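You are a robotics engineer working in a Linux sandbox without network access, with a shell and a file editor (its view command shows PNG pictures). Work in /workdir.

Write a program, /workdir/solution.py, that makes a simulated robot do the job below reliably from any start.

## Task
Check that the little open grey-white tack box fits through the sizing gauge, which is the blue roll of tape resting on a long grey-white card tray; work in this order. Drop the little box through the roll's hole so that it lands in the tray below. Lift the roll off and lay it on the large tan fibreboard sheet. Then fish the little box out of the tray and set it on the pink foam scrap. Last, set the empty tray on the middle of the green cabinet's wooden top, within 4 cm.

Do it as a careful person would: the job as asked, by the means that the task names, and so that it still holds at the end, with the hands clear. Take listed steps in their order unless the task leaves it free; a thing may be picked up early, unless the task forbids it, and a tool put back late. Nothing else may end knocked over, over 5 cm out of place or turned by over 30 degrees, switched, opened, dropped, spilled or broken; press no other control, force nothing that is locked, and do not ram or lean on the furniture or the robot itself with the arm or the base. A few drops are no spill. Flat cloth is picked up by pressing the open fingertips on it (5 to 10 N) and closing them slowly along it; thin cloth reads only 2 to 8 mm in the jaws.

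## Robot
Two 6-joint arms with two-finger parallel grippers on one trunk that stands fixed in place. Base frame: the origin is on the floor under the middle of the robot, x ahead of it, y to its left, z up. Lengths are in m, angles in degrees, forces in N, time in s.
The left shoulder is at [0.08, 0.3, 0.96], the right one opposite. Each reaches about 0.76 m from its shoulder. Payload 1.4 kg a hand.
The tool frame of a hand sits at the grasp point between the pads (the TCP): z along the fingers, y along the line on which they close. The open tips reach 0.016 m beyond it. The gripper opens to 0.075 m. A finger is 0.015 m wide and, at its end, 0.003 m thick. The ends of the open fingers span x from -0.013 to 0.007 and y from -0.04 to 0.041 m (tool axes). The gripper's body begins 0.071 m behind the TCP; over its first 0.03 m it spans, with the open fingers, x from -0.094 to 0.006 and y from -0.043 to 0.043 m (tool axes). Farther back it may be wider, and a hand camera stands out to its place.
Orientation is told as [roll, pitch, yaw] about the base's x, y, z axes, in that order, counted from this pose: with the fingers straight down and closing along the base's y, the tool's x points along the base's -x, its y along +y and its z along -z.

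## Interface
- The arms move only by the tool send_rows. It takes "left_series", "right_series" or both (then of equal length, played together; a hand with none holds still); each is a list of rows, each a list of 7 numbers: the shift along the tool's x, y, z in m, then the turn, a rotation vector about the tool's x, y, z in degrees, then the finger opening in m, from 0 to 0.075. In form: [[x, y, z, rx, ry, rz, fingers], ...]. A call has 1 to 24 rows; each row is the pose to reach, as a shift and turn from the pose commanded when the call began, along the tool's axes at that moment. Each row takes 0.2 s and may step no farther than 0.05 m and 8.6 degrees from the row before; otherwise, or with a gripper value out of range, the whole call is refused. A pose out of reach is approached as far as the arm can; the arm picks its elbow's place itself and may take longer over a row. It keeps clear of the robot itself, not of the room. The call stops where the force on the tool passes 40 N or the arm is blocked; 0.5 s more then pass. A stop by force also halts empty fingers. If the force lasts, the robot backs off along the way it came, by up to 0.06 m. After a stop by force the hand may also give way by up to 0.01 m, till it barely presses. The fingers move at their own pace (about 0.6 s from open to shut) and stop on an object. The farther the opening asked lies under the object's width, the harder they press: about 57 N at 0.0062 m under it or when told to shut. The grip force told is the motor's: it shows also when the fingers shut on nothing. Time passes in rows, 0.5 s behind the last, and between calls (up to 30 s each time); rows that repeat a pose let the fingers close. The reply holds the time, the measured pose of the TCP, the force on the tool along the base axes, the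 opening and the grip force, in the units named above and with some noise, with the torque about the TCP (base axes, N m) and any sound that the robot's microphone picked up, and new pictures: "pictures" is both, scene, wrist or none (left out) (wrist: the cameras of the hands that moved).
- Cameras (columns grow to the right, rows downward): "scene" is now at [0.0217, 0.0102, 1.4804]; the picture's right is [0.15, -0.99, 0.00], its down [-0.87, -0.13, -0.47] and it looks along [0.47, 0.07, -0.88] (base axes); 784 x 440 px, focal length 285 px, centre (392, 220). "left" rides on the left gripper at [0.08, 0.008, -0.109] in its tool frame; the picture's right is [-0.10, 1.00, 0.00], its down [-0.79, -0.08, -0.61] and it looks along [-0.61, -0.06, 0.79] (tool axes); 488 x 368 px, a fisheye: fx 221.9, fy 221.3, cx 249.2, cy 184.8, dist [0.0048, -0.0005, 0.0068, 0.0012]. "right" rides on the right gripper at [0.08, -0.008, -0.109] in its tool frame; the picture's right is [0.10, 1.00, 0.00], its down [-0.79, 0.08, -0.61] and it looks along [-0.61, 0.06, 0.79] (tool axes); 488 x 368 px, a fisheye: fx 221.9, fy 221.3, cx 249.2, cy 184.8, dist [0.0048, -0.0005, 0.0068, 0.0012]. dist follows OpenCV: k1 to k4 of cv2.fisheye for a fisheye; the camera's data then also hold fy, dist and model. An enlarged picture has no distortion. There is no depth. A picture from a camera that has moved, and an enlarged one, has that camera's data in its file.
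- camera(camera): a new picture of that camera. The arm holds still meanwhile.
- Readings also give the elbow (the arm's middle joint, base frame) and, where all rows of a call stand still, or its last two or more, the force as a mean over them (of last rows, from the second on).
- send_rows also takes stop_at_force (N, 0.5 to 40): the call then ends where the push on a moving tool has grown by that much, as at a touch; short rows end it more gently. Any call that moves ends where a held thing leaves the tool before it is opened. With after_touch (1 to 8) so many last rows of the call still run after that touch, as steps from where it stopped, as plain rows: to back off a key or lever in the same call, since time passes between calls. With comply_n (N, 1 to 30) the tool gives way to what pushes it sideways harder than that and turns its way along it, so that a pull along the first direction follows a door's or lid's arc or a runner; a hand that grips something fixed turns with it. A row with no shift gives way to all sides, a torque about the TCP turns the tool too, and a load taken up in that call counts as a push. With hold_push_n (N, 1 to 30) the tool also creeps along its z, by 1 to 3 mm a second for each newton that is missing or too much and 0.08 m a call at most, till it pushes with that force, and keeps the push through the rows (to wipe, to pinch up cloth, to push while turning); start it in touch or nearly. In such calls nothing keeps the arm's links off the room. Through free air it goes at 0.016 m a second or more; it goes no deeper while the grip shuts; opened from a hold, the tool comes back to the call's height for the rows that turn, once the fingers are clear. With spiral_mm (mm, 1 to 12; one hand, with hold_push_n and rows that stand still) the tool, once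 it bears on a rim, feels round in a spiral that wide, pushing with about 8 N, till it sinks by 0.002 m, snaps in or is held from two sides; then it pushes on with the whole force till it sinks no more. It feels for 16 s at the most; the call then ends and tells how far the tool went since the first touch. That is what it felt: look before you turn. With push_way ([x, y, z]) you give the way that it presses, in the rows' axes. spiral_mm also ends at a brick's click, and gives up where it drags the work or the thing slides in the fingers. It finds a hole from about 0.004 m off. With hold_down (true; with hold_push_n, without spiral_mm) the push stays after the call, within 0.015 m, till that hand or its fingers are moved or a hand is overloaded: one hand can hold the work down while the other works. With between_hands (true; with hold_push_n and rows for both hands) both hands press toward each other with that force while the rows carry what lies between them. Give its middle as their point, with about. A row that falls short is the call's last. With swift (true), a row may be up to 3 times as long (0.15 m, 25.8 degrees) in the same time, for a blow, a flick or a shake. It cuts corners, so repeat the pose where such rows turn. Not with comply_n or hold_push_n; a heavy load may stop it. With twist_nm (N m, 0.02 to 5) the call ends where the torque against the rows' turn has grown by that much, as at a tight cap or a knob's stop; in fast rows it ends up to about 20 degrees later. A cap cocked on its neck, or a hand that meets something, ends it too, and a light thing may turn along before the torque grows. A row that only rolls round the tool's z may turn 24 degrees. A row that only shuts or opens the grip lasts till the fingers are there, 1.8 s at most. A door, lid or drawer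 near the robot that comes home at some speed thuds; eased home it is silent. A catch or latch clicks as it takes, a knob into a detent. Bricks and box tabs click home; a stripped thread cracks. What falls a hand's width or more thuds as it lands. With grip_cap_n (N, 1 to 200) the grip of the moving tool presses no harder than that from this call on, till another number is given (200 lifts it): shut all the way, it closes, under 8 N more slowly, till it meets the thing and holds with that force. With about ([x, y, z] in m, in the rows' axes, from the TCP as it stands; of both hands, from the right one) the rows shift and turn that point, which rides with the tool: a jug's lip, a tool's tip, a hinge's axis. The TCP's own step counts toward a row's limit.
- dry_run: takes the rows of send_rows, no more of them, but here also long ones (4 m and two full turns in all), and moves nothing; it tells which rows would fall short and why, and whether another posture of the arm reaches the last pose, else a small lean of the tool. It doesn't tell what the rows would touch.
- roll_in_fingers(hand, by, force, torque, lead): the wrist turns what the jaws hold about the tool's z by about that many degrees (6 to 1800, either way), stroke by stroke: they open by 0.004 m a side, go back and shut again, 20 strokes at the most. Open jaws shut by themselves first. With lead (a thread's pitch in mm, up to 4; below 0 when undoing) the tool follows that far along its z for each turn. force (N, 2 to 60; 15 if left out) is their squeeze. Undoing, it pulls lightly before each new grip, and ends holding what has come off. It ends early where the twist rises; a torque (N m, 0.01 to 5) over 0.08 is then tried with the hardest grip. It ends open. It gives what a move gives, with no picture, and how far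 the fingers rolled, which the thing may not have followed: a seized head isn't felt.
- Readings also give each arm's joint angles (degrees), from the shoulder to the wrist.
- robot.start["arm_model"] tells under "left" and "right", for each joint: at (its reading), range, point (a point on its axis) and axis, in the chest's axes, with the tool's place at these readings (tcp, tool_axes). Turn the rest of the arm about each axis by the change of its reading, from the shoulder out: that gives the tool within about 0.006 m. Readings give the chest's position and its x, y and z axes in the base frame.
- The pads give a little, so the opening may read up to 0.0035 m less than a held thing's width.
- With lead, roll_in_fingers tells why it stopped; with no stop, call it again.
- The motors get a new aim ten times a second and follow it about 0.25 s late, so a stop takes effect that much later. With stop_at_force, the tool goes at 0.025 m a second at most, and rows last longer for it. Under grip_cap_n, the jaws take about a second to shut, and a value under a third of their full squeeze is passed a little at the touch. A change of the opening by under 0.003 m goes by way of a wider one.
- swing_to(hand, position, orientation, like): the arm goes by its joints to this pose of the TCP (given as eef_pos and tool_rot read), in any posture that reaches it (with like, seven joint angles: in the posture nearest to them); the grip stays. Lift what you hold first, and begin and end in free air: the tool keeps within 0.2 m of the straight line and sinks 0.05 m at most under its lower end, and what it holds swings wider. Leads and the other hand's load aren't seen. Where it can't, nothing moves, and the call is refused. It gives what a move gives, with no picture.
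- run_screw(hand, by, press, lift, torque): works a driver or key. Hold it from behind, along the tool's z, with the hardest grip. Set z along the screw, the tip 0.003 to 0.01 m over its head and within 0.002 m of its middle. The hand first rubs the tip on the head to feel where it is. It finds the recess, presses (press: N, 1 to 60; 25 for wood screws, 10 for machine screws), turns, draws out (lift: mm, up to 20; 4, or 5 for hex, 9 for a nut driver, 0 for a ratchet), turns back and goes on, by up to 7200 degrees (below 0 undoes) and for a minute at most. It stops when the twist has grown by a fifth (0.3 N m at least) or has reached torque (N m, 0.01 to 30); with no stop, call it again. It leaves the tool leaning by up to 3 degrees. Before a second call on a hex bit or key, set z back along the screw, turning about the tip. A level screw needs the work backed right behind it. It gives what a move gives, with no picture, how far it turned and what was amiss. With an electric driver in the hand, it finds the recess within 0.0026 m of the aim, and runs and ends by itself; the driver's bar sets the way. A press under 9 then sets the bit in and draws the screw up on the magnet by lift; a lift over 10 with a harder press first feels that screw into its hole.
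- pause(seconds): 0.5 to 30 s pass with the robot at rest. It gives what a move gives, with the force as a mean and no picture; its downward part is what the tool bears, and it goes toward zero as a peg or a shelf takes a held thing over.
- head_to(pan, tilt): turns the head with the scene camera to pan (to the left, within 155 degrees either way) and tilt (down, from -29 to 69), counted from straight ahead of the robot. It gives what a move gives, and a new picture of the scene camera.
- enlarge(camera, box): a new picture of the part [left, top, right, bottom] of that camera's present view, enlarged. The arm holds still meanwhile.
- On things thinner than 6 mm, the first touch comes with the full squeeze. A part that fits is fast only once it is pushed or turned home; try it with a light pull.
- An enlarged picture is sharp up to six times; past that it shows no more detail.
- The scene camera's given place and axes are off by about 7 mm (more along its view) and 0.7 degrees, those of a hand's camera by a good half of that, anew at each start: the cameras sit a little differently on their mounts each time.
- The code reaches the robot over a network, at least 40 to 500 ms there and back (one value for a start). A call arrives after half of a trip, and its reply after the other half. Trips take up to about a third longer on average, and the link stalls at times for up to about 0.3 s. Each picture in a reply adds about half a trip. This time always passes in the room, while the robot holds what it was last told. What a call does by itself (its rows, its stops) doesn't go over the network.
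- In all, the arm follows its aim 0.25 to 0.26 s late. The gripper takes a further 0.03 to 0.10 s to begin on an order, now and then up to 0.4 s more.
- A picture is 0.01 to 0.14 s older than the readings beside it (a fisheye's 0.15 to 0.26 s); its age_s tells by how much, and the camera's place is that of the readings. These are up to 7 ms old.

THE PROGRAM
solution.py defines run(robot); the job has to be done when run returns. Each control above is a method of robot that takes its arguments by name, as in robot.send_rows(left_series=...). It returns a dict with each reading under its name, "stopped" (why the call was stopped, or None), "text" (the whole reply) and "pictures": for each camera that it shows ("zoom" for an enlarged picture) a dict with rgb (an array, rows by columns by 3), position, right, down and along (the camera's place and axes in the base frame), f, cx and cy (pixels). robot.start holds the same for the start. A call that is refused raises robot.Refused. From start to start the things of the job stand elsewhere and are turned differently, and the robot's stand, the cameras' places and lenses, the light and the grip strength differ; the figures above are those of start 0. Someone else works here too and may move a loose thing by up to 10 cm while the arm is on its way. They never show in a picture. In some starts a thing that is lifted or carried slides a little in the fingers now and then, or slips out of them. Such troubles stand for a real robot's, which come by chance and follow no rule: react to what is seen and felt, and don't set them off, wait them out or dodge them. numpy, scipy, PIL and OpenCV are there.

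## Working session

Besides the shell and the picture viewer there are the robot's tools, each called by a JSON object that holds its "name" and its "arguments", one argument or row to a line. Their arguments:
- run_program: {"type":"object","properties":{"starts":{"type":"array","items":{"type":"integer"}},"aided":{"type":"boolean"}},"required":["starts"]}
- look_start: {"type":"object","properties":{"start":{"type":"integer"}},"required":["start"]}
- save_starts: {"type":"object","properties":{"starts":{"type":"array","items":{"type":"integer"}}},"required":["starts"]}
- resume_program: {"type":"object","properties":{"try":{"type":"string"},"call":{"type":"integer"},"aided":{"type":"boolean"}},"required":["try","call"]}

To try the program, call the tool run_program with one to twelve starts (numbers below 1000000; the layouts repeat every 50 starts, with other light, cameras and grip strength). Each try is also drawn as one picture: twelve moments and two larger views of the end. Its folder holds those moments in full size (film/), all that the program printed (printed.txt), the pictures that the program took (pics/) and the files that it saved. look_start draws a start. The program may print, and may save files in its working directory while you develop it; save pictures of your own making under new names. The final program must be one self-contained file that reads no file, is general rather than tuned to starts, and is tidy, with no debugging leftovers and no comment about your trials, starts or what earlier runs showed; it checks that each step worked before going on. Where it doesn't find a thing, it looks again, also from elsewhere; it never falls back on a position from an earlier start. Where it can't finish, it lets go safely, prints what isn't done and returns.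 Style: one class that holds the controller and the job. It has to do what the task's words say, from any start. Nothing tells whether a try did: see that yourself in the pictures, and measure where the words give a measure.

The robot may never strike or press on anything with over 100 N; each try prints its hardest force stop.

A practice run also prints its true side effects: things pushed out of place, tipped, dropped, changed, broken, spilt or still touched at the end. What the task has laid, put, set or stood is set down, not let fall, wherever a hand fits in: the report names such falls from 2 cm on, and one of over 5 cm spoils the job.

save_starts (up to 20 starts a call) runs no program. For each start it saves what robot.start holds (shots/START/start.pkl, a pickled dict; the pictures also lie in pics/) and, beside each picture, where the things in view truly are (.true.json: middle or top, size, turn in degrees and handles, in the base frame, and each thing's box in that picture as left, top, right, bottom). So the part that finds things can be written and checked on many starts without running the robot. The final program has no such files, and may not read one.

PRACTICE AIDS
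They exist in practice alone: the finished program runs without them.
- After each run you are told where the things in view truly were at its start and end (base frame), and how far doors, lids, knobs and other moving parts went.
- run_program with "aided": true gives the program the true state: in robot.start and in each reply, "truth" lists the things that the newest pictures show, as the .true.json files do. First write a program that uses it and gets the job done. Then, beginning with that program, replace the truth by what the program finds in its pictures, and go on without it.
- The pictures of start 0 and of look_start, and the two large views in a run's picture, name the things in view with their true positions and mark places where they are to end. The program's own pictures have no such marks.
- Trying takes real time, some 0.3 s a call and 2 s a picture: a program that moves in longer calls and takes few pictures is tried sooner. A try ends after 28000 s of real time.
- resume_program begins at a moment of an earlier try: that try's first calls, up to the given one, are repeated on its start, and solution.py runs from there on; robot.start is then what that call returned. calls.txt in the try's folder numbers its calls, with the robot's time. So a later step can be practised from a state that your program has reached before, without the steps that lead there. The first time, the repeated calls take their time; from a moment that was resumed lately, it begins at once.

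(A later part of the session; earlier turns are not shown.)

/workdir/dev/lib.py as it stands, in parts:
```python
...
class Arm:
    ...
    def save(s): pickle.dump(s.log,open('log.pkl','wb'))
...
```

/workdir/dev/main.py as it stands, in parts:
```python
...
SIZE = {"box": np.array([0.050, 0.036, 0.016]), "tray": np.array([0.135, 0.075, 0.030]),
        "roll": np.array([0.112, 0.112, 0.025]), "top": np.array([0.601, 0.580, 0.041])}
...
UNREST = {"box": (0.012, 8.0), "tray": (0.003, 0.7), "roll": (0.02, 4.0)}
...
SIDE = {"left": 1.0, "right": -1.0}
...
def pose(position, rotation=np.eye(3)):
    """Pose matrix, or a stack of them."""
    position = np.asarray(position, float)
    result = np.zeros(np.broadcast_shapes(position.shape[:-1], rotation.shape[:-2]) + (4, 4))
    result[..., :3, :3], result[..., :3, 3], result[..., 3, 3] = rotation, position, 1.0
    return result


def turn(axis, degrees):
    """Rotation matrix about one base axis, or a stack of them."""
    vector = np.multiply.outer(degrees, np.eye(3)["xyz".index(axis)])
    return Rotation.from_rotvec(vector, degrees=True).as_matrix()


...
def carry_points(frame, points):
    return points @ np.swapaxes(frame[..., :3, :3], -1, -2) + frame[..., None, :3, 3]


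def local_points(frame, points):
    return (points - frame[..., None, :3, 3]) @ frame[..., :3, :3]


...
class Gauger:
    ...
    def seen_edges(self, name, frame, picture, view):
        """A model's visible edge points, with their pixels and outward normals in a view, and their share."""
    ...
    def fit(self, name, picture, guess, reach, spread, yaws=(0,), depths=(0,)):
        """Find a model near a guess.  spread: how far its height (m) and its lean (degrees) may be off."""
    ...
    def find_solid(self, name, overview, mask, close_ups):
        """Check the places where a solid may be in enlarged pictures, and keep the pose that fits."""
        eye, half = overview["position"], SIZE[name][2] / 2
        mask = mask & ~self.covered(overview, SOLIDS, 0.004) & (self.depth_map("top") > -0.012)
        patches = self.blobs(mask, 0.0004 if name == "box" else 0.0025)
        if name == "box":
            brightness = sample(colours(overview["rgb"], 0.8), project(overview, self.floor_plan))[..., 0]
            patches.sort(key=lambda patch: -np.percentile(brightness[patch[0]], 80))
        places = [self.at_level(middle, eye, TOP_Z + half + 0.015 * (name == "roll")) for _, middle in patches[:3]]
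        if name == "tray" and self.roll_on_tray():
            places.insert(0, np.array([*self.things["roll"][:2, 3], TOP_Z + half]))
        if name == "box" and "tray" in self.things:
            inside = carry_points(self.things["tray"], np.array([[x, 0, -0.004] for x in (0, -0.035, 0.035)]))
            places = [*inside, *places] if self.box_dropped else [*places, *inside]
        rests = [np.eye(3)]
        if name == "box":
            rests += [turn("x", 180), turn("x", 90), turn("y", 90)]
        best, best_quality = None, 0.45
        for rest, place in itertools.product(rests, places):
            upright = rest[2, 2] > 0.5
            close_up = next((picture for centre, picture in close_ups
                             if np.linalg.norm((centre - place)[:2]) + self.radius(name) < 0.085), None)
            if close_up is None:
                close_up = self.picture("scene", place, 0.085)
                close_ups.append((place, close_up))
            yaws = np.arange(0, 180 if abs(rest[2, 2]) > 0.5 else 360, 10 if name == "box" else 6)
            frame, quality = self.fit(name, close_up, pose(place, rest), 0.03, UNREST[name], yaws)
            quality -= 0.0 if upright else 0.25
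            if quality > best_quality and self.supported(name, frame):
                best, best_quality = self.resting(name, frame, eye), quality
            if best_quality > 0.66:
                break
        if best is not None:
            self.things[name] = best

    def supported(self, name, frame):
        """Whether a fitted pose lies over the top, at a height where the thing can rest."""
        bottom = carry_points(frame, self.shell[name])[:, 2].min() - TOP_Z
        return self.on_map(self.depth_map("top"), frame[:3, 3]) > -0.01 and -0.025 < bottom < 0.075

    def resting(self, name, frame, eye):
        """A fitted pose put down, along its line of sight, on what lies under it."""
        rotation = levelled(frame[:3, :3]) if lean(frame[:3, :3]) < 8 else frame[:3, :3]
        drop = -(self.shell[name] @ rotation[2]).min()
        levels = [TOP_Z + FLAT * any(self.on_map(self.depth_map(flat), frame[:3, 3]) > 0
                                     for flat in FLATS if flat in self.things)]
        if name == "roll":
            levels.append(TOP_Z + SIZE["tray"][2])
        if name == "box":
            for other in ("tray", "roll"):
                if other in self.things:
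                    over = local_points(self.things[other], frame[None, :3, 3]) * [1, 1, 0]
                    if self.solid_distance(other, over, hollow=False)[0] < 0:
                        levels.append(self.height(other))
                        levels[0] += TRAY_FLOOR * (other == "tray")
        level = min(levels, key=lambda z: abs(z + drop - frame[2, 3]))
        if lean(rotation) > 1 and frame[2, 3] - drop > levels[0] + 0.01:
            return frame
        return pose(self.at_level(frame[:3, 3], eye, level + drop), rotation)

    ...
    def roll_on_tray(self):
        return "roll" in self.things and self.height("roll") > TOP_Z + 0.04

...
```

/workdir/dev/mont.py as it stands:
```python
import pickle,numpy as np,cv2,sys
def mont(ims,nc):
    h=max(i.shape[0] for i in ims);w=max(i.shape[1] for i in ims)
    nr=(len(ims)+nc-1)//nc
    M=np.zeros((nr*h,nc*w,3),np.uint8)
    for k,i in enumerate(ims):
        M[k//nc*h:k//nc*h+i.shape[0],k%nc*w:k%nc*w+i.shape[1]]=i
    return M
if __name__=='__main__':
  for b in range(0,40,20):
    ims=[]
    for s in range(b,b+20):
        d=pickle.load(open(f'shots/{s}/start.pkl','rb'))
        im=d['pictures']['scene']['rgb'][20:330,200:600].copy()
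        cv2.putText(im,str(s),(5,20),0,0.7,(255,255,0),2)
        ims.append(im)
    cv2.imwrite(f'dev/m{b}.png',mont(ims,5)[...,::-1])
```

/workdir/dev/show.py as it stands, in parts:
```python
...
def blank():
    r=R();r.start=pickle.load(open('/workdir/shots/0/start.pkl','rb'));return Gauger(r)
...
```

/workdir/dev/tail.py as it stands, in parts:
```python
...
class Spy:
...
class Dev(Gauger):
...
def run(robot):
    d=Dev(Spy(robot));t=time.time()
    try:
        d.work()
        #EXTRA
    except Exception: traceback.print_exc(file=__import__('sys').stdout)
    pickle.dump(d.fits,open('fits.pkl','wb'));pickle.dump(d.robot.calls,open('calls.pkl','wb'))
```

```bash
cd /workdir; for r in 100 101 102 103 104 105 108 110; do echo == $r; grep -E "SLIP|survey|plan|False" runs/014_start$r/log.txt | grep -v appr | sed -E 's/ (sheet|foam|top)\([^)]*\)//g' | cut -c1-230; done | head -150 | awk '/^==/||/SLIP/{p=3} p>0{print;p--}'
```

```text
== 100
[12] survey True 12 roll(0.510 -0.077 0.912 y-0 t0)ERR[-4.0 13.2 0.5]t0 tray(0.509 -0.077 0.885 y46 t0)ERR[-4.7 13.4 0.0]t0 box(0.306 -0.097 0.878 y106 t0)ERR[-3.9 10.4 0.0]t0
[12] plan box roll ('right', '(0.307 -0.100 0.890 h106 s0 t22)', 0.066, 0.036, 'roll') 0.1s
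[32] SLIP ('box', 'roll') f0.94 (0.490 -0.076 0.966 y51 t1)
[47] survey True 6 roll(0.510 -0.077 0.912 y-0 t0)ERR[-4.0 13.2 0.5]t0 tray(0.509 -0.076 0.885 y46 t0)ERR[-4.7 13.5 0.0]t0 box(0.505 -0.082 0.882 y76 t180)ERR[3.6 13.2 -10.0]t90
[47] plan roll sheet ('right', '(0.495 -0.122 0.923 h-15 s0 t30)', 0.046, 0.0165, 'sheet') 0.2s
[66] SLIP ('roll', 'sheet') f0.32 (0.489 -0.009 0.934 y12 t1)
[82] survey True 7 roll(0.498 -0.017 0.895 y1 t14)ERR[-1.7 12.4 -3.6]t16 tray(0.526 -0.097 0.885 y36 t0)ERR[-4.5 13.1 0.0]t0 box(0.513 -0.101 0.892 y67 t90)ERR[-3.7 13.7 0.0]t90
[82] plan roll sheet ('left', '(0.471 0.025 0.894 h30 s-14 t22)', 0.046, 0.0165, 'sheet') 0.2s
[145] SLIP ('box', 'foam') f0.77 (0.432 -0.043 0.925 y55 t88)
[162] survey True 8 roll(0.459 0.127 0.882 y-0 t0)ERR[-4.3 12.4 -1.5]t0 tray(0.526 -0.097 0.885 y36 t0)ERR[-4.4 12.8 0.0]t0 box(0.435 -0.046 0.888 y54 t90)ERR[-4.4 12.9 0.0]t90
[162] plan box foam ('right', '(0.432 -0.044 0.904 h-36 s0 t-10)', 0.075, 0.05, 'foam') 1.1s
[229] SLIP ('tray', 'top') f0.69 (0.576 -0.038 0.924 y-3 t1)
[244] survey True 6 roll(0.459 0.127 0.882 y-0 t0)ERR[-4.2 12.4 -1.5]t0 tray(0.578 -0.036 0.885 y177 t0)ERR[-5.1 13.9 0.0]t0 box(0.615 -0.230 0.878 y89 t0)ERR[-1.4 14.1 -2.0]t0
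[244] plan tray top ('right', '(0.573 -0.071 0.898 h-3 s11 t30)', 0.03, 0.0026, 'top') 0.1s
== 101
[12] survey True 12 roll(0.548 -0.061 0.912 y-0 t0)ERR[-6.4 -2.4 0.5]t0 tray(0.547 -0.061 0.885 y45 t0)ERR[-7.2 -2.2 0.0]t0 box(0.399 -0.146 0.878 y146 t0)ERR[-7.8 -1.4 0.0]t0
[12] plan box roll ('right', '(0.401 -0.148 0.890 h-34 s0 t34)', 0.066, 0.036, 'roll') 0.1s
[32] SLIP ('box', 'roll') f0.50 (0.447 -0.119 0.963 y174 t1)
[46] survey True 5 roll(0.548 -0.061 0.912 y-0 t0)ERR[-6.3 -2.4 0.5]t0 tray(0.547 -0.061 0.885 y45 t0)ERR[-7.0 -2.4 0.0]t0 box(0.446 -0.117 0.878 y-5 t0)ERR[-7.1 -1.5 0.0]t0
[46] plan box roll ('right', '(0.441 -0.116 0.890 h-5 s0 t34)', 0.066, 0.036, 'roll') 0.1s
[111] SLIP ('roll', 'sheet') f0.44 (0.434 0.022 0.943 y35 t1)
[125] survey True 5 roll(0.438 0.025 0.882 y-0 t0)ERR[-5.0 -1.7 -1.5]t1 tray(0.547 -0.062 0.885 y45 t0)ERR[-7.8 -2.7 0.0]t0 box(0.547 -0.063 0.882 y44 t0)ERR[-7.2 -2.0 0.0]t0
[125] plan roll sheet ('right', '(0.403 0.057 0.893 h45 s0 t22)', 0.046, 0.0165, 'sheet') 0.2s
[180] SLIP ('box', 'foam') f0.53 (0.626 -0.132 0.927 y77 t2)
[195] survey True 6 roll(0.341 0.083 0.882 y0 t0)ERR[-4.8 -1.0 -1.5]t0 tray(0.547 -0.062 0.885 y45 t0)ERR[-7.8 -1.8 0.0]t0 box(0.627 -0.128 0.878 y80 t0)ERR[-7.5 -2.8 0.0]t0
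[195] plan box foam ('right', '(0.615 -0.126 0.889 h-10 s0 t38)', 0.075, 0.05, 'foam') 0.2s
[264] SLIP ('tray', 'top') f0.66 (0.583 0.002 0.920 y21 t1)
[279] survey True 6 roll(0.341 0.083 0.882 y0 t0)ERR[-4.8 -1.0 -1.5]t0 tray(0.582 0.005 0.885 y21 t0)ERR[-6.8 -2.2 0.0]t0 box(0.682 -0.187 0.878 y111 t0)ERR[-6.2 -2.4 -2.0]t0
[279] plan tray top ('left', '(0.548 0.029 0.898 h21 s-11 t30)', 0.03, 0.0026, 'top') 0.1s
== 102
[12] survey True 12 roll(0.480 -0.053 0.912 y-0 t0)ERR[-2.3 4.9 0.5]t0 tray(0.479 -0.053 0.885 y44 t0)ERR[-2.7 4.9 0.0]t0 box(0.327 -0.063 0.878 y105 t0)ERR[-2.8 5.9 0.0]t0
[12] plan box roll ('right', '(0.328 -0.066 0.890 h105 s0 t18)', 0.066, 0.036, 'roll') 0.1s
[43] SLIP ('box', 'roll') f0.53 (0.387 -0.090 0.964 y85 t1)
[57] survey True 5 roll(0.480 -0.053 0.912 y-0 t0)ERR[-2.3 4.9 0.5]t0 tray(0.479 -0.053 0.885 y44 t0)ERR[-2.7 4.9 0.0]t0 box(0.388 -0.089 0.878 y93 t0)ERR[-2.7 5.9 0.0]t0
[57] plan box roll ('right', '(0.372 -0.094 0.892 h93 s-0 t22)', 0.016, 0.0015, 'roll') 0.2s
[124] SLIP ('roll', 'sheet') f0.23 (0.455 -0.010 0.943 y22 t1)
[139] survey True 6 roll(0.452 -0.001 0.900 y2 t19)ERR[1.5 4.9 -5.3]t23 tray(0.479 -0.053 0.885 y45 t0)ERR[-2.9 5.0 0.0]t0 box(0.481 -0.051 0.882 y43 t0)ERR[-2.5 5.2 0.0]t0
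[139] plan roll sheet ('left', '(0.426 0.041 0.895 h29 s-18 t26)', 0.046, 0.0165, 'sheet') 0.2s
[204] SLIP ('box', 'foam') f0.88 (0.642 -0.172 0.934 y114 t6)
[219] survey True 6 roll(0.368 0.103 0.882 y-0 t0)ERR[-0.3 5.5 -1.5]t0 tray(0.482 -0.056 0.885 y45 t0)ERR[-2.8 5.1 0.0]t0 box(0.640 -0.169 0.878 y113 t0)ERR[-2.3 4.9 -2.0]t4
[219] plan box foam ('right', '(0.634 -0.171 0.889 h23 s0 t38)', 0.075, 0.05, 'foam') 0.5s
[290] SLIP ('tray', 'top') f0.56 (0.524 -0.047 0.910 y51 t3)
[307] survey True 8 roll(0.368 0.103 0.882 y-0 t0)ERR[-0.3 5.5 -1.5]t0 tray(0.521 -0.045 0.885 y50 t0)ERR[-3.1 4.6 0.0]t0 box(0.665 -0.184 0.878 y120 t0)ERR[-2.4 3.9 -2.0]t0
[307] plan tray top ('right', '(0.479 -0.041 0.898 h50 s-11 t30)', 0.03, 0.0026, 'top') 0.1s
== 103
[13] survey True 13 roll(0.554 -0.115 0.912 y0 t0)ERR[7.3 6.9 0.5]t0 tray(0.554 -0.115 0.885 y45 t0)ERR[6.6 7.1 0.0]t0 box(0.362 -0.052 0.878 y159 t0)ERR[7.1 5.7 0.0]t0
[13] plan box roll ('right', '(0.358 -0.051 0.890 h-21 s0 t30)', 0.066, 0.036, 'roll') 0.2s
[33] SLIP ('box', 'roll') f0.82 (0.503 -0.097 0.965 y-153 t1)
[50] survey True 8 roll(0.554 -0.115 0.912 y0 t0)ERR[7.4 6.9 0.5]t0 tray(0.554 -0.115 0.885 y45 t0)ERR[6.7 7.0 0.0]t0 box(0.501 -0.075 0.888 y51 t90)ERR[7.8 6.8 0.0]t90
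[50] plan box roll ('left', '(0.495 -0.070 0.902 h-39 s0 t48)', 0.075, 0.05, 'right') 0.1s
[171] SLIP ('roll', 'sheet') f0.20 (0.527 -0.081 0.936 y3 t3)
[193] survey True 7 roll(0.436 -0.055 0.882 y-0 t0)ERR[7.6 6.3 -0.5]t1 tray(0.556 -0.118 0.885 y46 t0)ERR[7.5 7.2 0.0]t0 box(0.557 -0.124 0.882 y47 t0)ERR[6.9 7.9 0.0]t0
[193] plan roll sheet ('right', '(0.445 -0.008 0.893 h-15 s0 t26)', 0.046, 0.0165, 'sheet') 0.2s
[257] SLIP ('box', 'foam') f0.27 (0.565 -0.174 0.928 y51 t1)
[274] survey True 8 roll(0.424 0.105 0.882 y-0 t0)ERR[7.4 6.5 -1.5]t0 tray(0.558 -0.116 0.885 y46 t0)ERR[6.6 7.0 0.0]t0 box(0.581 -0.182 0.888 y47 t90)ERR[7.5 8.5 0.0]t90
[274] plan box foam ('right', '(0.578 -0.179 0.904 h-43 s0 t34)', 0.075, 0.05, 'right') 0.1s
[424] SLIP ('tray', 'top') f0.65 (0.600 -0.044 0.919 y-2 t1)
[439] survey True 6 roll(0.424 0.105 0.882 y-0 t0)ERR[7.4 6.5 -1.5]t0 tray(0.600 -0.045 0.885 y177 t0)ERR[6.8 8.1 0.0]t0 box(0.584 -0.276 0.878 y24 t0)ERR[10.2 6.8 -2.0]t0
== 104
[13] survey True 13 roll(0.514 -0.019 0.912 y-0 t0)ERR[8.1 -7.6 0.5]t0 tray(0.513 -0.018 0.885 y44 t0)ERR[7.4 -7.4 0.0]t0 box(0.389 -0.109 0.878 y22 t0)ERR[7.0 -6.4 0.0]t0
[13] plan box roll ('right', '(0.385 -0.111 0.890 h22 s0 t30)', 0.066, 0.036, 'roll') 0.1s
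[33] SLIP ('box', 'roll') f0.67 (0.451 -0.062 0.965 y33 t1)
[49] survey True 7 roll(0.514 -0.019 0.912 y-0 t0)ERR[8.1 -7.6 0.5]t0 tray(0.513 -0.018 0.885 y44 t0)ERR[7.5 -7.4 0.0]t0 box(0.469 -0.108 0.888 y148 t90)ERR[8.1 -7.2 0.0]t90
[49] plan box roll ('right', '(0.460 -0.103 0.904 h-32 s0 t30)', 0.032, 0.016, 'right') 0.2s
[242] SLIP ('roll', 'sheet') f0.50 (0.454 0.073 0.942 y3 t2)
[256] survey True 5 roll(0.454 0.072 0.882 y-0 t0)ERR[11.3 -7.4 -1.5]t0 tray(0.514 -0.018 0.885 y44 t0)ERR[7.6 -8.3 0.0]t0 box(0.510 -0.022 0.882 y46 t0)ERR[8.3 -7.6 0.0]t0
[256] plan roll sheet ('left', '(0.494 0.097 0.893 h-60 s0 t22)', 0.046, 0.0165, 'sheet') 0.2s
[316] SLIP ('box', 'foam') f0.28 (0.552 -0.088 0.913 y58 t1)
[331] survey True 6 roll(0.417 0.138 0.882 y-0 t0)ERR[12.0 -6.4 -1.5]t0 tray(0.513 -0.020 0.885 y44 t0)ERR[7.9 -8.0 0.0]t0 box(0.554 -0.084 0.878 y58 t0)ERR[7.0 -8.2 0.0]t0
[331] plan box foam ('right', '(0.547 -0.095 0.890 h58 s0 t34)', 0.047, 0.036, 'foam') 0.2s
[397] SLIP ('tray', 'top') f0.62 (0.584 0.013 0.930 y22 t4)
[412] survey True 6 roll(0.417 0.138 0.882 y-0 t0)ERR[12.0 -6.5 -1.5]t0 tray(0.581 0.006 0.885 y22 t0)ERR[8.3 -8.4 0.0]t0 box(0.658 -0.268 0.878 y21 t0)ERR[6.7 -10.2 -2.0]t0
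[412] plan tray top ('left', '(0.547 0.029 0.897 h22 s-11 t34)', 0.03, 0.0026, 'top') 0.1s
== 105
[13] survey True 13 roll(0.501 0.005 0.912 y-0 t0)ERR[0.0 10.7 0.5]t0 tray(0.500 0.005 0.885 y45 t0)ERR[-0.5 10.8 0.0]t0 box(0.411 -0.129 0.878 y62 t0)ERR[-0.9 11.5 0.0]t0
[13] plan box roll ('right', '(0.409 -0.133 0.890 h62 s0 t30)', 0.066, 0.036, 'roll') 0.1s
[47] SLIP ('box', 'roll') f0.55 (0.398 -0.032 0.965 y55 t0)
[62] survey True 6 roll(0.501 0.005 0.912 y-0 t0)ERR[0.0 10.7 0.5]t0 tray(0.500 0.005 0.885 y45 t0)ERR[-0.5 10.9 0.0]t0 box(0.397 -0.033 0.878 y55 t0)ERR[-1.0 11.3 0.0]t0
[62] plan box roll ('right', '(0.394 -0.037 0.890 h55 s0 t30)', 0.066, 0.036, 'roll') 0.1s
[135] SLIP ('roll', 'sheet') f0.57 (0.437 0.132 0.929 y-3 t2)
[149] survey True 5 roll(0.439 0.136 0.882 y0 t0)ERR[1.4 11.1 -1.5]t0 tray(0.498 0.008 0.885 y45 t0)ERR[-1.1 10.5 0.0]t0 box(0.497 0.007 0.882 y45 t0)ERR[-0.8 10.8 0.0]t0
[149] plan roll sheet ('left', '(0.480 0.162 0.893 h-60 s0 t22)', 0.046, 0.0165, 'sheet') 0.2s
[209] SLIP ('box', 'foam') f0.23 (0.515 -0.037 0.917 y31 t1)
[225] survey True 7 roll(0.426 0.174 0.882 y-0 t0)ERR[0.7 11.4 -1.5]t0 tray(0.498 0.007 0.885 y45 t0)ERR[-1.1 10.5 0.0]t0 box(0.520 -0.048 0.888 y37 t90)ERR[0.8 11.1 0.0]t90
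[225] plan box foam ('left', '(0.521 -0.049 0.903 h-53 s0 t42)', 0.075, 0.05, 'right') 0.1s
[330] SLIP ('tray', 'top') f0.26 (0.537 0.022 0.915 y34 t0)
[345] survey True 6 roll(0.426 0.174 0.882 y-0 t0)ERR[0.7 11.4 -1.5]t0 tray(0.535 0.022 0.885 y34 t0)ERR[-0.7 11.2 0.0]t0 box(0.551 -0.172 0.878 y59 t0)ERR[0.9 10.5 -2.0]t0
[345] plan tray top ('left', '(0.497 0.038 0.897 h34 s-11 t38)', 0.03, 0.0026, 'top') 0.1s
== 108
[13] survey True 13 roll(0.538 -0.024 0.912 y-0 t0)ERR[-0.5 3.7 0.5]t0 tray(0.537 -0.024 0.885 y45 t0)ERR[-1.2 3.8 0.0]t0 box(0.373 -0.022 0.878 y117 t0)ERR[-1.1 3.2 0.0]t0
```

```bash
cd /workdir; dev/lg 014_start110 30 110 260; ls runs/014_start110/pics | grep png | tail -32 | tr '\n' ' '
```

```text
[31]   inhand True q0.87 [-1.0 0.0 0.9] [0.4 -0.4 0.2] gap 0.0342 ERR[-9.1 -3.5 0.5]t1
[33] SLIP ('box', 'roll') f0.74 (0.494 -0.058 0.965 y-159 t0)
[37] GIVE UP ('right', 'box')
[38]   letgo box ERR[-2.9 -38.1 76.2]t66 ([0.497, -0.02, 0.889], [0.87, 0.909], -101.0)
[40]   grip 0.045 0.0445 0.0
[48] survey True 6 roll(0.547 -0.067 0.912 y0 t0)ERR[-11.8 -3.1 0.5]t0 tray(0.546 -0.067 0.885 y45 t0)ERR[-12.6 -3.1 0.0]t0 box(0.521 -0.052 0.885 y79 t10)ERR[23.5 -32.2 -3.9]t66 sheet(0.436 0.199 0.872 y0 t0) foam(0.661 -0.126 0.872 y0 t0)
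[48] plan roll sheet ('left', '(0.500 -0.076 0.922 h-75 s0 t42)', 0.046, 0.0165, 'sheet') 0.3s
[52]   mount left [-3.6 -3.6 2.5]
[53]   look roll True q0.84  [-14.3 10.5 -6.3] [1.9 2.3 -0.0] bias [17.7 1.2 6.3] [0.0 -3.0 0.0] 
[55]     appr True (0.500 -0.076 0.951 h-75 s0 t42) miss [-0.4 1.7 -6.4] calls 2 F [4.8 -3.0 0.9]
[56]   look roll True q0.85  [0.3 -2.1 -0.6] [0.1 0.3 -0.0] bias [16.1 2.7 6.9] [0.2 -3.3 0.0] 
[62]     appr True (0.500 -0.076 0.945 h-75 s0 t42) miss [1.3 0.4 3.5] calls 6 F [3.6 -2.8 0.8]
[66]     appr True (0.500 -0.076 0.922 h-75 s0 t42) miss [-0.3 0.6 -1.7] calls 4 F [-0.3 0.0 -1.8]
[68]   grip 0.0 0.0189 35.5
[72]   inhand True q0.81 [-0.4 -1.7 -0.4] [-0.5 -0.8 0.4] gap 0.0189 ERR[-11.3 -2.8 0.3]t1
[75] SLIP ('roll', 'sheet') f0.22 (0.512 0.023 0.938 y23 t3)
[79] GIVE UP ('left', 'roll')
[80]   letgo roll ERR[-2.1 -7.0 42.3]t22 ([0.518, 0.029, 0.903], [0.869, 0.936], -117.0)
[82]   grip 0.033 0.032 0.0
[107] survey False 23 tray(0.546 -0.070 0.885 y44 t0)ERR[-12.6 -3.2 0.0]t0 box(0.813 -0.062 0.878 y136 t0)ERR[313.1 -51.9 -10.0]t90 sheet(0.436 0.199 0.872 y0 t0) foam(0.658 -0.124 0.872 y0 t0)
011_scene.png 012_zoom.png 013_zoom.png 014_zoom.png 015_zoom.png 019_zoom.png 020_zoom.png 023_zoom.png 036_zoom.png 045_right.png 054_zoom.png 055_zoom.png 056_zoom.png 057_zoom.png 062_zoom.png 063_zoom.png 067_zoom.png 086_zoom.png 096_left.png 104_zoom.png 105_zoom.png 106_zoom.png 107_zoom.png 108_scene.png 109_zoom.png 110_zoom.png 115_scene.png 116_zoom.png 117_zoom.png 122_scene.png 123_zoom.png 124_zoom.png 
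```

```bash
cd /workdir/dev; python show.py ../runs/014_start110 42 92 box,roll; cp a.png b.png; cd ..; python - <<'E'
from PIL import Image
fs=['054_zoom.png','104_zoom.png']
W=Image.new('RGB',(1568,440))
for i,f in enumerate(fs): W.paste(Image.open('runs/014_start110/pics/'+f),((i%2)*784,(i//2)*440))
W.save('dev/a.png')
E
```

```text
26
```

View /workdir/dev/a.png

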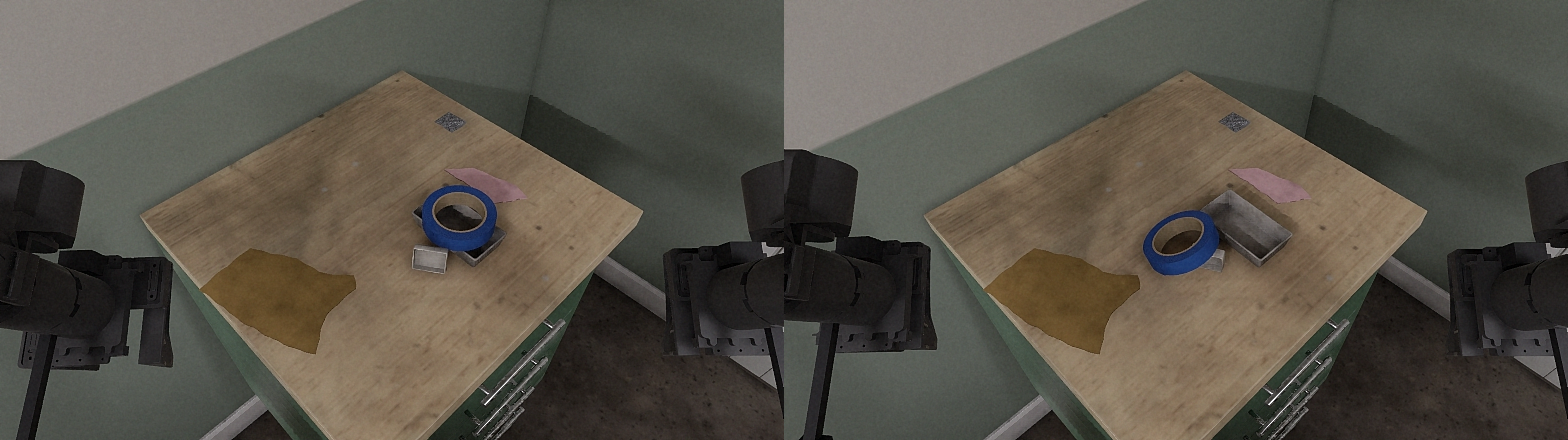

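View /workdir/dev/b.png

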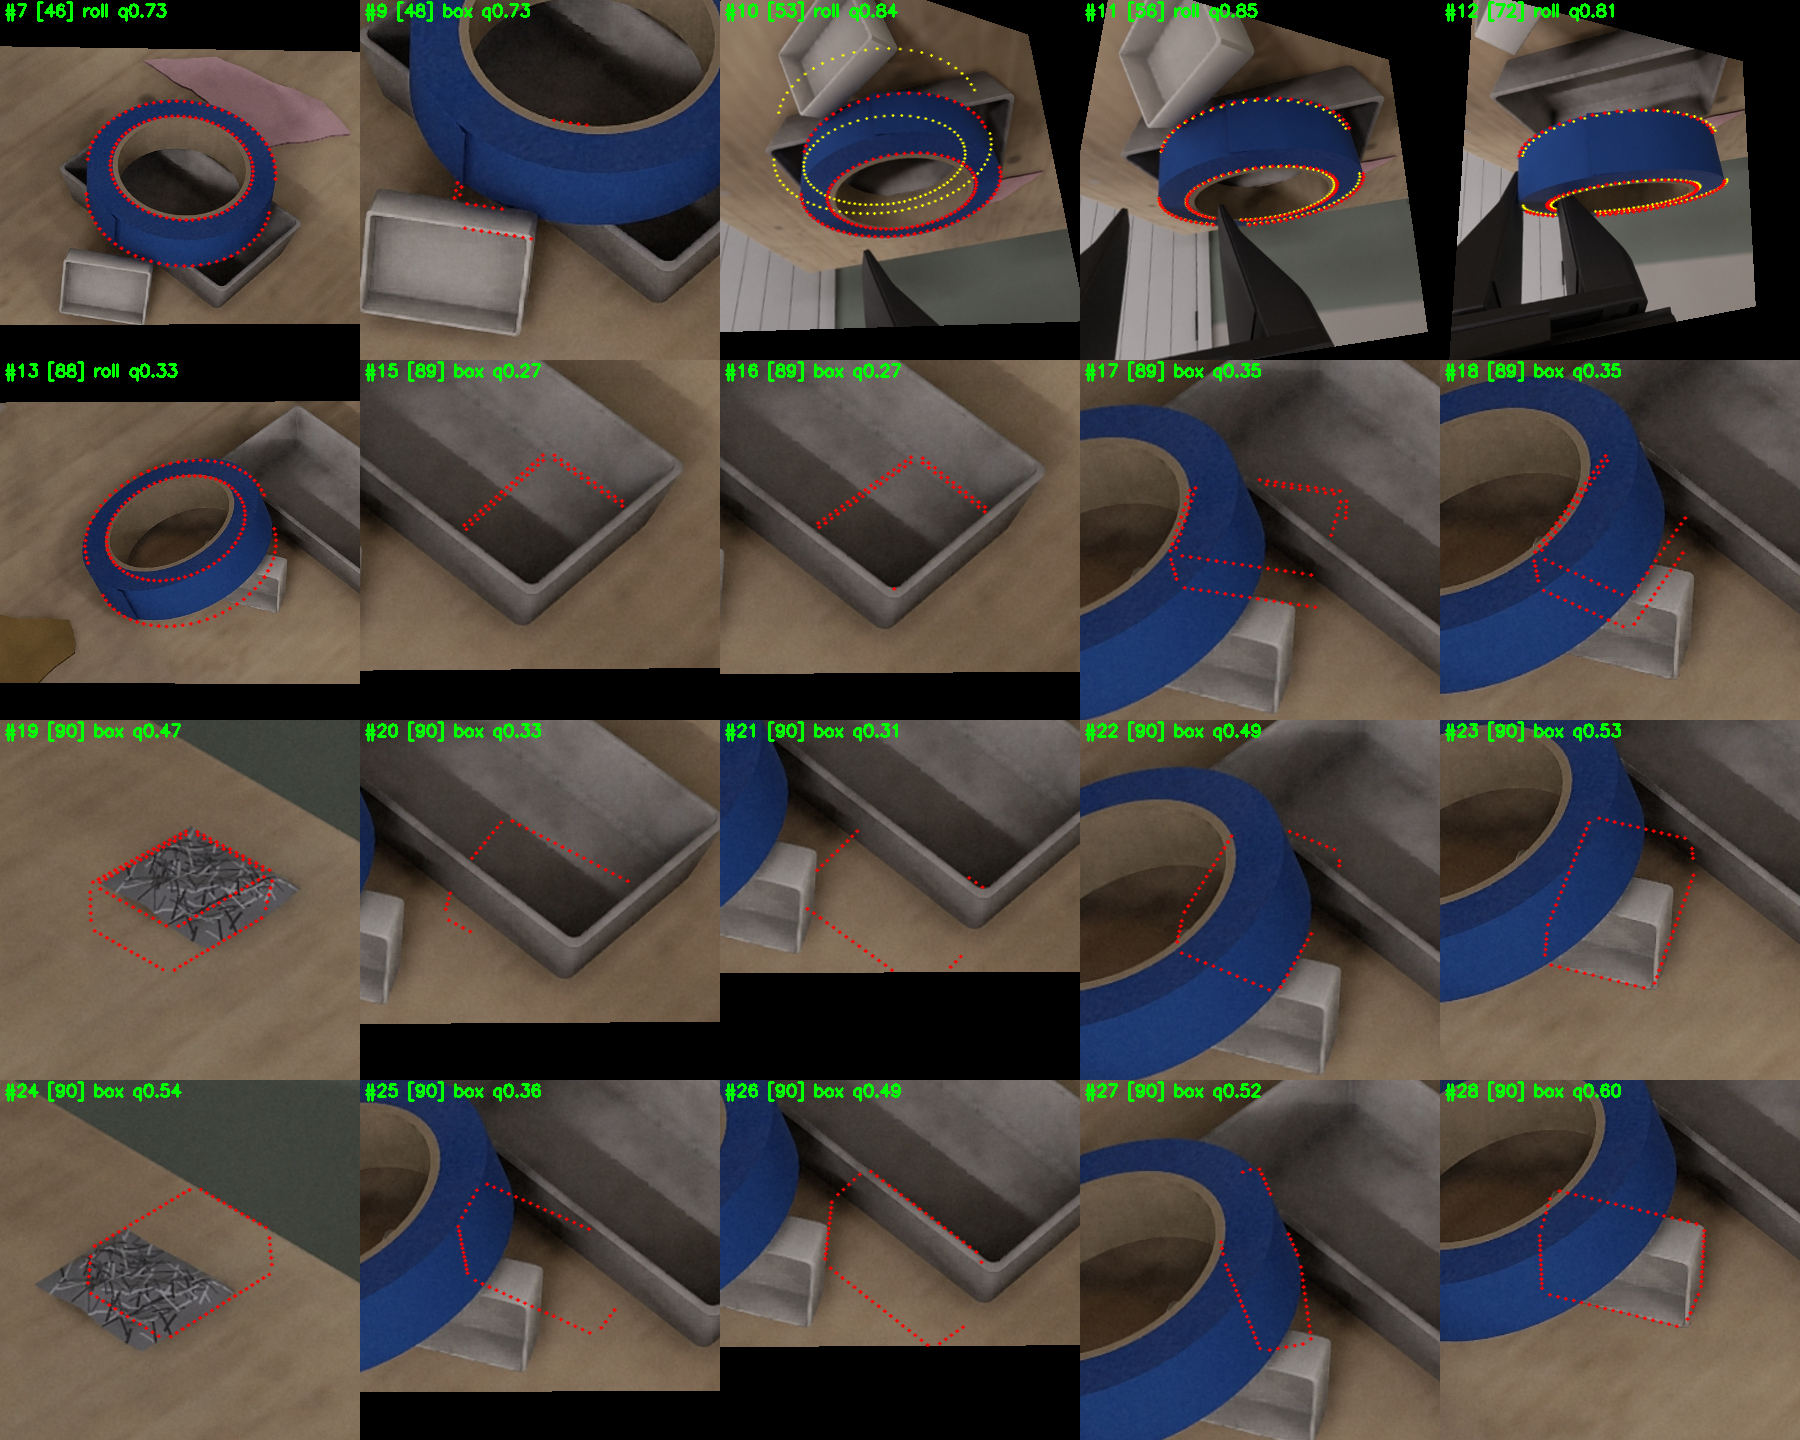

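```bash
cd /workdir/dev; cat > t20.py <<'E'
# true / false box fits in surveys of aided runs
from show import *
import glob
g=blank();rows=[]
for run in sorted(sum([glob.glob('../runs/%s_*'%b) for b in sys.argv[1:]],[])):
    try: F=pickle.load(open(run+'/fits.pkl','rb'));C=pickle.load(open(run+'/calls.pkl','rb'))
    except Exception: continue
    tr={}
    for n,k,kw,r in C:
        t={x['name']:x for x in r.get('truth',[]) or []}
        if k=='enlarge' and kw['camera']=='scene': tr[n]=t
    for f in F:
        if f['name']!='box' or 'tool' in f['picture'] or 'tray' not in f['things']: continue
        ns=[n for n in tr if n<=f['n'] and n>f['n']-8 and 'small tack box' in tr[n] and 'white card tray' in tr[n]]
        if not ns: continue
        t=tr[ns[-1]];off=f['things']['tray'][:3,3]-t['white card tray']['centre']
        e=np.linalg.norm((f['T'][:3,3]-off-t['small tack box']['centre'])[:2])
        g.things=f['things'];g.outline=f['outline']
        P,p,nm,K,sh=g.seen_edges('box',f['T'],f['picture'],f['picture'])
        tb=local_points(f['things']['tray'],np.array([t['small tack box']['centre']])+off)[0]
        fb=local_points(f['things']['tray'],f['T'][None,:3,3])[0]
        ins=lambda b:abs(b[0])<.06 and abs(b[1])<.03
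        rows.append((run[8:],f['n'],f['q'],sh,e,f['guess'][2,2]>.5,ins(tb),ins(fb),g.roll_on_tray()))
pickle.dump(rows,open('t20.pkl','wb'))
pc=lambda v:np.round(np.percentile(v,[0,5,25,50,75,95,100]),2) if len(v) else None
for title,sel in (('true, outside',lambda r:r[4]<.015 and not r[6]),('true, in tray, roll on',lambda r:r[4]<.015 and r[6] and r[8]),('true, in tray, roll off',lambda r:r[4]<.015 and r[6] and not r[8]),
   ('false, fit in tray, roll on',lambda r:r[4]>=.015 and r[7] and r[8]),('false, fit in tray, roll off',lambda r:r[4]>=.015 and r[7] and not r[8]),('false, fit outside',lambda r:r[4]>=.015 and not r[7])):
    for up in (True,False):
        R=[r for r in rows if sel(r) and r[5]==up];print(title,'upright' if up else 'other',len(R),'q',pc([r[2] for r in R]),'share',pc([r[3] for r in R]))
E
python t20.py 010 011 012 013 014
```

```text
true, outside upright 198 q [0.27 0.81 0.86 0.88 0.91 0.94 0.95] share [0.63 1.   1.   1.   1.   1.   1.  ]
true, outside other 30 q [0.38 0.44 0.55 0.65 0.85 0.89 0.92] share [0.42 0.53 0.66 1.   1.   1.   1.  ]
true, in tray, roll on upright 59 q [0.34 0.64 0.75 0.8  0.83 0.86 0.87] share [0.35 0.38 0.42 0.46 0.5  0.58 0.72]
true, in tray, roll on other 21 q [0.42 0.58 0.67 0.73 0.77 0.81 0.84] share [0.33 0.33 0.36 0.48 0.86 0.94 0.96]
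true, in tray, roll off upright 73 q [0.7  0.73 0.82 0.85 0.9  0.92 0.93] share [0.66 0.73 0.76 1.   1.   1.   1.  ]
true, in tray, roll off other 6 q [0.64 0.64 0.66 0.69 0.72 0.73 0.73] share [0.88 0.89 0.9  0.92 0.94 0.94 0.94]
false, fit in tray, roll on upright 25 q [0.   0.   0.   0.28 0.39 0.63 0.73] share [0.04 0.06 0.11 0.28 0.56 0.76 0.9 ]
false, fit in tray, roll on other 60 q [0.   0.   0.   0.37 0.51 0.64 0.68] share [0.   0.04 0.13 0.27 0.48 0.64 0.68]
false, fit in tray, roll off upright 373 q [0.   0.03 0.13 0.18 0.27 0.38 0.79] share [0.   0.41 0.44 0.49 0.67 0.88 1.  ]
false, fit in tray, roll off other 54 q [0.16 0.21 0.43 0.48 0.57 0.71 0.76] share [0.26 0.34 0.46 0.51 0.65 0.82 1.  ]
false, fit outside upright 85 q [0.11 0.15 0.31 0.37 0.43 0.47 0.49] share [0.43 0.49 1.   1.   1.   1.   1.  ]
false, fit outside other 118 q [0.   0.3  0.4  0.49 0.55 0.7  0.73] share [0.11 0.29 1.   1.   1.   1.   1.  ]
```

```bash
cd /workdir; python - <<'E'
p='dev/main.py';s=open(p).read()
def rep(a,b):
    global s
    assert s.count(a)==1,(a,s.count(a));s=s.replace(a,b)
rep("""        rests = [np.eye(3)]
        if name == "box":
            rests += [turn("x", 180), turn("x", 90), turn("y", 90)]
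        best, best_quality = None, 0.45
        for rest, place in itertools.product(rests, places):
            upright = rest[2, 2] > 0.5
            close_up""","""        if name == "box":
            rests = [np.eye(3), *turn("x", [180, 90, 60, 30]), *turn("y", [90, 60, 30])]
        else:
            rests = [np.eye(3), *turn("z", np.arange(0, 360, 45)) @ turn("x", 20) @ turn("z", -np.arange(0, 360, 45))]
        best, best_quality = None, 0.55 if name == "box" else 0.45
        for rest, place in itertools.product(rests, places):
            close_up""")
rep("""            yaws = np.arange(0, 180 if abs(rest[2, 2]) > 0.5 else 360, 10 if name == "box" else 6)
            frame, quality = self.fit(name, close_up, pose(place, rest), 0.03, UNREST[name], yaws)
            quality -= 0.0 if upright else 0.25
            if quality > best_quality and self.supported(name, frame):
                best, best_quality = self.resting(name, frame, eye), quality
            if best_quality > 0.66:
                break
""","""            yaws = np.arange(0, 180 if abs(rest[2, 2]) > 0.99 else 360, 10 if name == "box" else 6)
            frame, quality = self.fit(name, close_up, pose(place, rest), 0.03, UNREST[name], yaws)
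            quality -= 0.2 * (rest[2, 2] < 0.9)
            if quality > best_quality and self.supported(name, frame):
                frame = self.resting(name, frame, eye)
                if not (name == "box" and self.cuts_tray(frame)):
                    best, best_quality = frame, quality
            if best_quality > 0.66:
                break
""")
rep("""            rests = [np.eye(3), *turn("z", np.arange(0, 360, 45)) @ turn("x", 20) @ turn("z", -np.arange(0, 360, 45))]
""","""            rests = [np.eye(3), *turn("z", np.arange(0, 360, 45)) @ turn("x", 20)][:9 if name == "roll" else 1]
""")
rep("""    def resting(self, name, frame, eye):""","""    def cuts_tray(self, frame):
        \"\"\"Whether a box at this pose would pass through the tray's wall.\"\"\"
        if "tray" not in self.things:
            return False
        points = local_points(self.things["tray"], carry_points(frame, self.shell["box"]))
        aside = (np.abs(points) - SIZE["tray"] / 2)[points[:, 2] < 0.01, :2].max(1)
        return (aside < -0.012).any() and (aside > 0.003).any()

    def resting(self, name, frame, eye):""")
rep("""        if name == "box":
            rests = [np.eye(3), *turn("x", [180, 90, 60, 30]), *turn("y", [90, 60, 30])]
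        else:
            rests = [np.eye(3), *turn("z", np.arange(0, 360, 45)) @ turn("x", 20)][:9 if name == "roll" else 1]
""","""        tumbled = {"box": [*turn("x", [180, 90, 60, 30]), *turn("y", [90, 60, 30])],
                   "roll": turn("z", np.arange(0, 360, 45)) @ turn("x", 20), "tray": []}
""")
rep("itertools.product(rests, places)","itertools.product([np.eye(3), *tumbled[name]], places)")
open(p,'w').write(s)
p='dev/tail.py';s=open(p).read()
rep("""    d=Dev(Spy(robot));t=time.time()
""","""    sp=Spy(robot)
    if not {'left','right'}<=set(robot.start.get('pictures') or {}):
        st=dict(robot.start);st['pictures']={h:robot.camera(camera=h)['pictures'][h] for h in SIDE};sp.start=st
    d=Dev(sp);t=time.time()
""")
open(p,'w').write(s)
E
dev/mk; sed -n 36,44p runs/014_start110/calls.txt | cut -c1-120;  sed -n 80,86p runs/014_start110/calls.txt | cut -c1-120
```

```text
36 45.3 s send_rows
37 46.5 s pause
38 46.6 s camera
39 48.0 s send_rows
40 49.1 s pause
41 50.4 s send_rows
42 51.6 s pause
43 54.6 s send_rows
44 55.8 s pause
80 93.6 s camera
81 94.8 s send_rows
82 95.9 s pause
83 97.2 s send_rows
84 98.3 s pause
85 101.8 s send_rows
86 102.9 s pause
```

{"name": "resume_program", "arguments": {
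  "try": "014_start110",
  "call": 42,
  "aided": true
}}

```text
start 110: the program ran to its end; ended at 291 s after 214 calls; force stops 0; side effects: none; picture: runs/015_start110/film.png
truly, at the start (base frame, m): small tack box middle [0.416, -0.034, 0.878], turned 161.0 degrees; white card tray middle [0.559, -0.064, 0.885], turned -135.0 degrees; masking tape middle [0.559, -0.064, 0.912], turned -135.0 degrees; tan fibreboard sheet middle [0.45, 0.187, 0.871], turned -129.0 degrees; pink foam offcut middle [0.676, -0.119, 0.871], turned -163.0 degrees; green cabinet worktop top [0.607, 0.041, 0.87], turned -45.0 degrees; top green cabinet drawer middle [0.56, -0.006, 0.744], slid to 0.0 (shut 0.0, open 0.445); second green cabinet drawer middle [0.56, -0.006, 0.609], slid to 0.0 (shut 0.0, open 0.445)
truly, at the end (base frame, m): small tack box middle [0.668, -0.122, 0.88], turned -149.0 degrees; white card tray middle [0.611, 0.037, 0.885], turned -121.0 degrees; masking tape middle [0.446, 0.202, 0.884], turned -121.0 degrees; tan fibreboard sheet middle [0.45, 0.187, 0.871], turned -130.0 degrees; pink foam offcut middle [0.677, -0.119, 0.871], turned -163.0 degrees; green cabinet worktop top [0.607, 0.041, 0.87], turned -45.0 degrees
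truly, parts that move: top green cabinet drawer slides from 0 (shut) to 445 (open) mm: 0 at the start, 0 to 0 on the way, 0 at the end; second green cabinet drawer slides from 0 (shut) to 445 (open) mm: 0 at the start, 0 to 0 on the way, 0 at the end; third green cabinet drawer slides from 0 (shut) to 445 (open) mm: 0 at the start, 0 to 0 on the way, 0 at the end
GIVE UP 34 ('right', 'box')
Done: the box passed the gauge, and roll, box and tray are in their places.
```

{"name": "resume_program", "arguments": {
  "try": "014_start110",
  "call": 84,
  "aided": true
}}

```text
start 110: the program ran to its end; ended at 199 s after 55 calls; force stops 0; side effects: none; picture: runs/016_start110/film.png
truly, at the start (base frame, m): small tack box middle [0.416, -0.034, 0.878], turned 161.0 degrees; white card tray middle [0.559, -0.064, 0.885], turned -135.0 degrees; masking tape middle [0.559, -0.064, 0.912], turned -135.0 degrees; tan fibreboard sheet middle [0.45, 0.187, 0.871], turned -129.0 degrees; pink foam offcut middle [0.676, -0.119, 0.871], turned -163.0 degrees; green cabinet worktop top [0.607, 0.041, 0.87], turned -45.0 degrees; top green cabinet drawer middle [0.56, -0.006, 0.744], slid to 0.0 (shut 0.0, open 0.445); second green cabinet drawer middle [0.56, -0.006, 0.609], slid to 0.0 (shut 0.0, open 0.445)
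truly, at the end (base frame, m): small tack box middle [0.5, -0.01, 0.888], turned -107.0 degrees; white card tray middle [0.559, -0.067, 0.885], turned -136.0 degrees; masking tape middle [0.518, 0.029, 0.903], turned -117.0 degrees; tan fibreboard sheet middle [0.45, 0.187, 0.871], turned -129.0 degrees; pink foam offcut middle [0.676, -0.119, 0.871], turned -163.0 degrees; green cabinet worktop top [0.607, 0.041, 0.87], turned -45.0 degrees
truly, parts that move: top green cabinet drawer slides from 0 (shut) to 445 (open) mm: 0 at the start, 0 to 0 on the way, 0 at the end; second green cabinet drawer slides from 0 (shut) to 445 (open) mm: 0 at the start, 0 to 0 on the way, 0 at the end
GIVE UP 13 ('left', 'box')
GIVE UP 22 ('left', 'box')
GIVE UP 32 ('right', 'box')
GIVE UP 44 ('left', 'box')
Not done: drop the box through the roll into the tray; lay the roll on the fibreboard sheet; set the box on the foam scrap; set the tray on the middle of the top.
```

```bash
cd /workdir; dev/lg 015_start110 0 85 230 | grep -v "    appr"; echo; dev/lg 016_start110 0 25 230
```

```text
[10] survey True 10 roll(0.547 -0.067 0.912 y0 t0)ERR[-11.7 -3.1 0.5]t0 tray(0.546 -0.067 0.885 y45 t0)ERR[-12.6 -3.0 0.0]t0 box(0.475 -0.021 0.902 y80 t105)ERR[-22.0 -1.1 13.5]t66 sheet(0.436 0.199 0.872 y0 t0) foam(0.662 -0.126 
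[10] plan box roll ('right', '(0.471 -0.021 0.914 h-10 s1 t26)', 0.075, 0.05, 'right') 0.1s
[13]   mount right [-2.7 0.7 2.8]
[14]   look box True q0.82  [-24.8 -15.3 5.9] [0.2 0.9 2.5] bias [29.1 -1.2 -5.9] [-0.6 -0.7 -2.5] 
[17]   look box True q0.72  [10.7 -0.6 -0.6] [0.7 8.1 -0.3] bias [20.5 5.2 -5.3] [-5.9 -6.9 -2.1] 
[21]   look box True q0.82  [-8.0 -0.0 3.9] [-1.1 -3.2 0.0] bias [27.1 0.7 -9.2] [-3.1 -5.0 -2.1] 
[24]   look box True q0.77  [-2.6 1.0 0.2] [1.3 -2.2 1.9] bias [28.7 -1.6 -9.3] [-2.8 -2.4 -4.0] 
[32]   grip 0.0 0.0019 30.7
[34]   grip 0.075 0.0746 0.2
[34] GIVE UP ('right', 'box')
[43] survey True 9 roll(0.554 -0.068 0.912 y-0 t0)ERR[-11.6 -2.8 0.5]t0 tray(0.547 -0.068 0.885 y45 t0)ERR[-12.5 -2.6 0.0]t0 box(0.484 -0.042 0.878 y76 t0)ERR[-11.9 -2.5 0.0]t0 sheet(0.436 0.199 0.872 y0 t0) foam(0.662 -0.124 0.87
[43] plan box roll ('right', '(0.466 -0.044 0.892 h76 s0 t34)', 0.016, 0.0015, 'roll') 0.1s
[46]   look box True q0.73  [14.7 -1.5 -11.3] [-3.3 -0.5 -2.8] bias [17.0 7.5 1.9] [0.2 -3.7 -1.1] 
[49]   look box True q0.80  [-1.6 2.0 -1.4] [0.6 -0.6 -0.2] bias [17.2 4.9 3.3] [0.0 -2.9 -0.9] 
[57]   grip 0.0 0.0019 24.7
[60]   inhand True q0.82 [1.2 1.4 0.1] [-0.7 1.0 -0.0] gap 0.0019 ERR[-13.0 -2.9 -0.1]t1
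[63]   inhand True q0.89 [0.4 -0.2 -0.7] [0.3 0.2 0.4] gap 0.0019 ERR[-13.0 -3.4 3.2]t1
[64]   look roll True q0.81  [-2.1 1.5 -2.6] [1.0 -0.6 -0.0] bias [18.4 2.6 6.0] [-0.6 -1.9 -0.9] ERR[-15.0 -1.6 0.6]t1
[69]   inhand True q0.88 [-0.1 -0.4 0.3] [-0.2 -0.0 0.1] gap 0.0019 ERR[-14.0 -1.8 0.0]t3
[70]   look roll True q0.82  [-0.1 -0.0 0.3] [-0.0 0.2 0.0] bias [18.6 2.5 5.6] [-0.7 -2.1 -0.9] ERR[-14.2 -1.9 0.3]t3
[77]   letgo box ERR[-14.5 -1.3 0.7]t4 ([0.569, -0.067, 0.911], [0.901, 0.921], -134.0)
[79]   grip 0.018 0.0179 0.1

[9] survey True 9 roll(0.507 0.027 0.903 y135 t23)ERR[-10.9 -2.4 0.2]t22 tray(0.547 -0.070 0.885 y44 t0)ERR[-12.3 -3.2 0.0]t0 box(0.471 -0.019 0.897 y-5 t59)ERR[-28.9 -8.7 9.0]t90 sheet(0.437 0.199 0.872 y0 t0) foam(0.659 -0.124 0
[9] plan box roll ('left', '(0.460 -0.028 0.906 h-106 s31 t-10)', 0.032, 0.016, 'left') 0.1s
[12]   mount left [-2.4 -1.7 1.1]
[13]   look box False q0.20  [0.0 0.0 0.0] [0.0 0.0 0.0] bias [0.0 0.0 0.0] [0.0 0.0 0.0] 
[13] GIVE UP ('left', 'box')
[19] survey True 6 roll(0.507 0.027 0.903 y135 t23)ERR[-10.9 -2.4 0.2]t22 tray(0.547 -0.070 0.885 y44 t0)ERR[-12.4 -3.2 0.0]t0 box(0.471 -0.019 0.897 y-5 t59)ERR[-28.9 -8.7 9.0]t90 sheet(0.437 0.199 0.872 y0 t0) foam(0.659 -0.125 
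[19] plan box roll ('left', '(0.461 -0.025 0.906 h-107 s31 t10)', 0.032, 0.016, 'left') 0.1s
[22]   look box False q0.44  [0.0 0.0 0.0] [0.0 0.0 0.0] bias [0.0 0.0 0.0] [0.0 0.0 0.0] 
[22] GIVE UP ('left', 'box')
```

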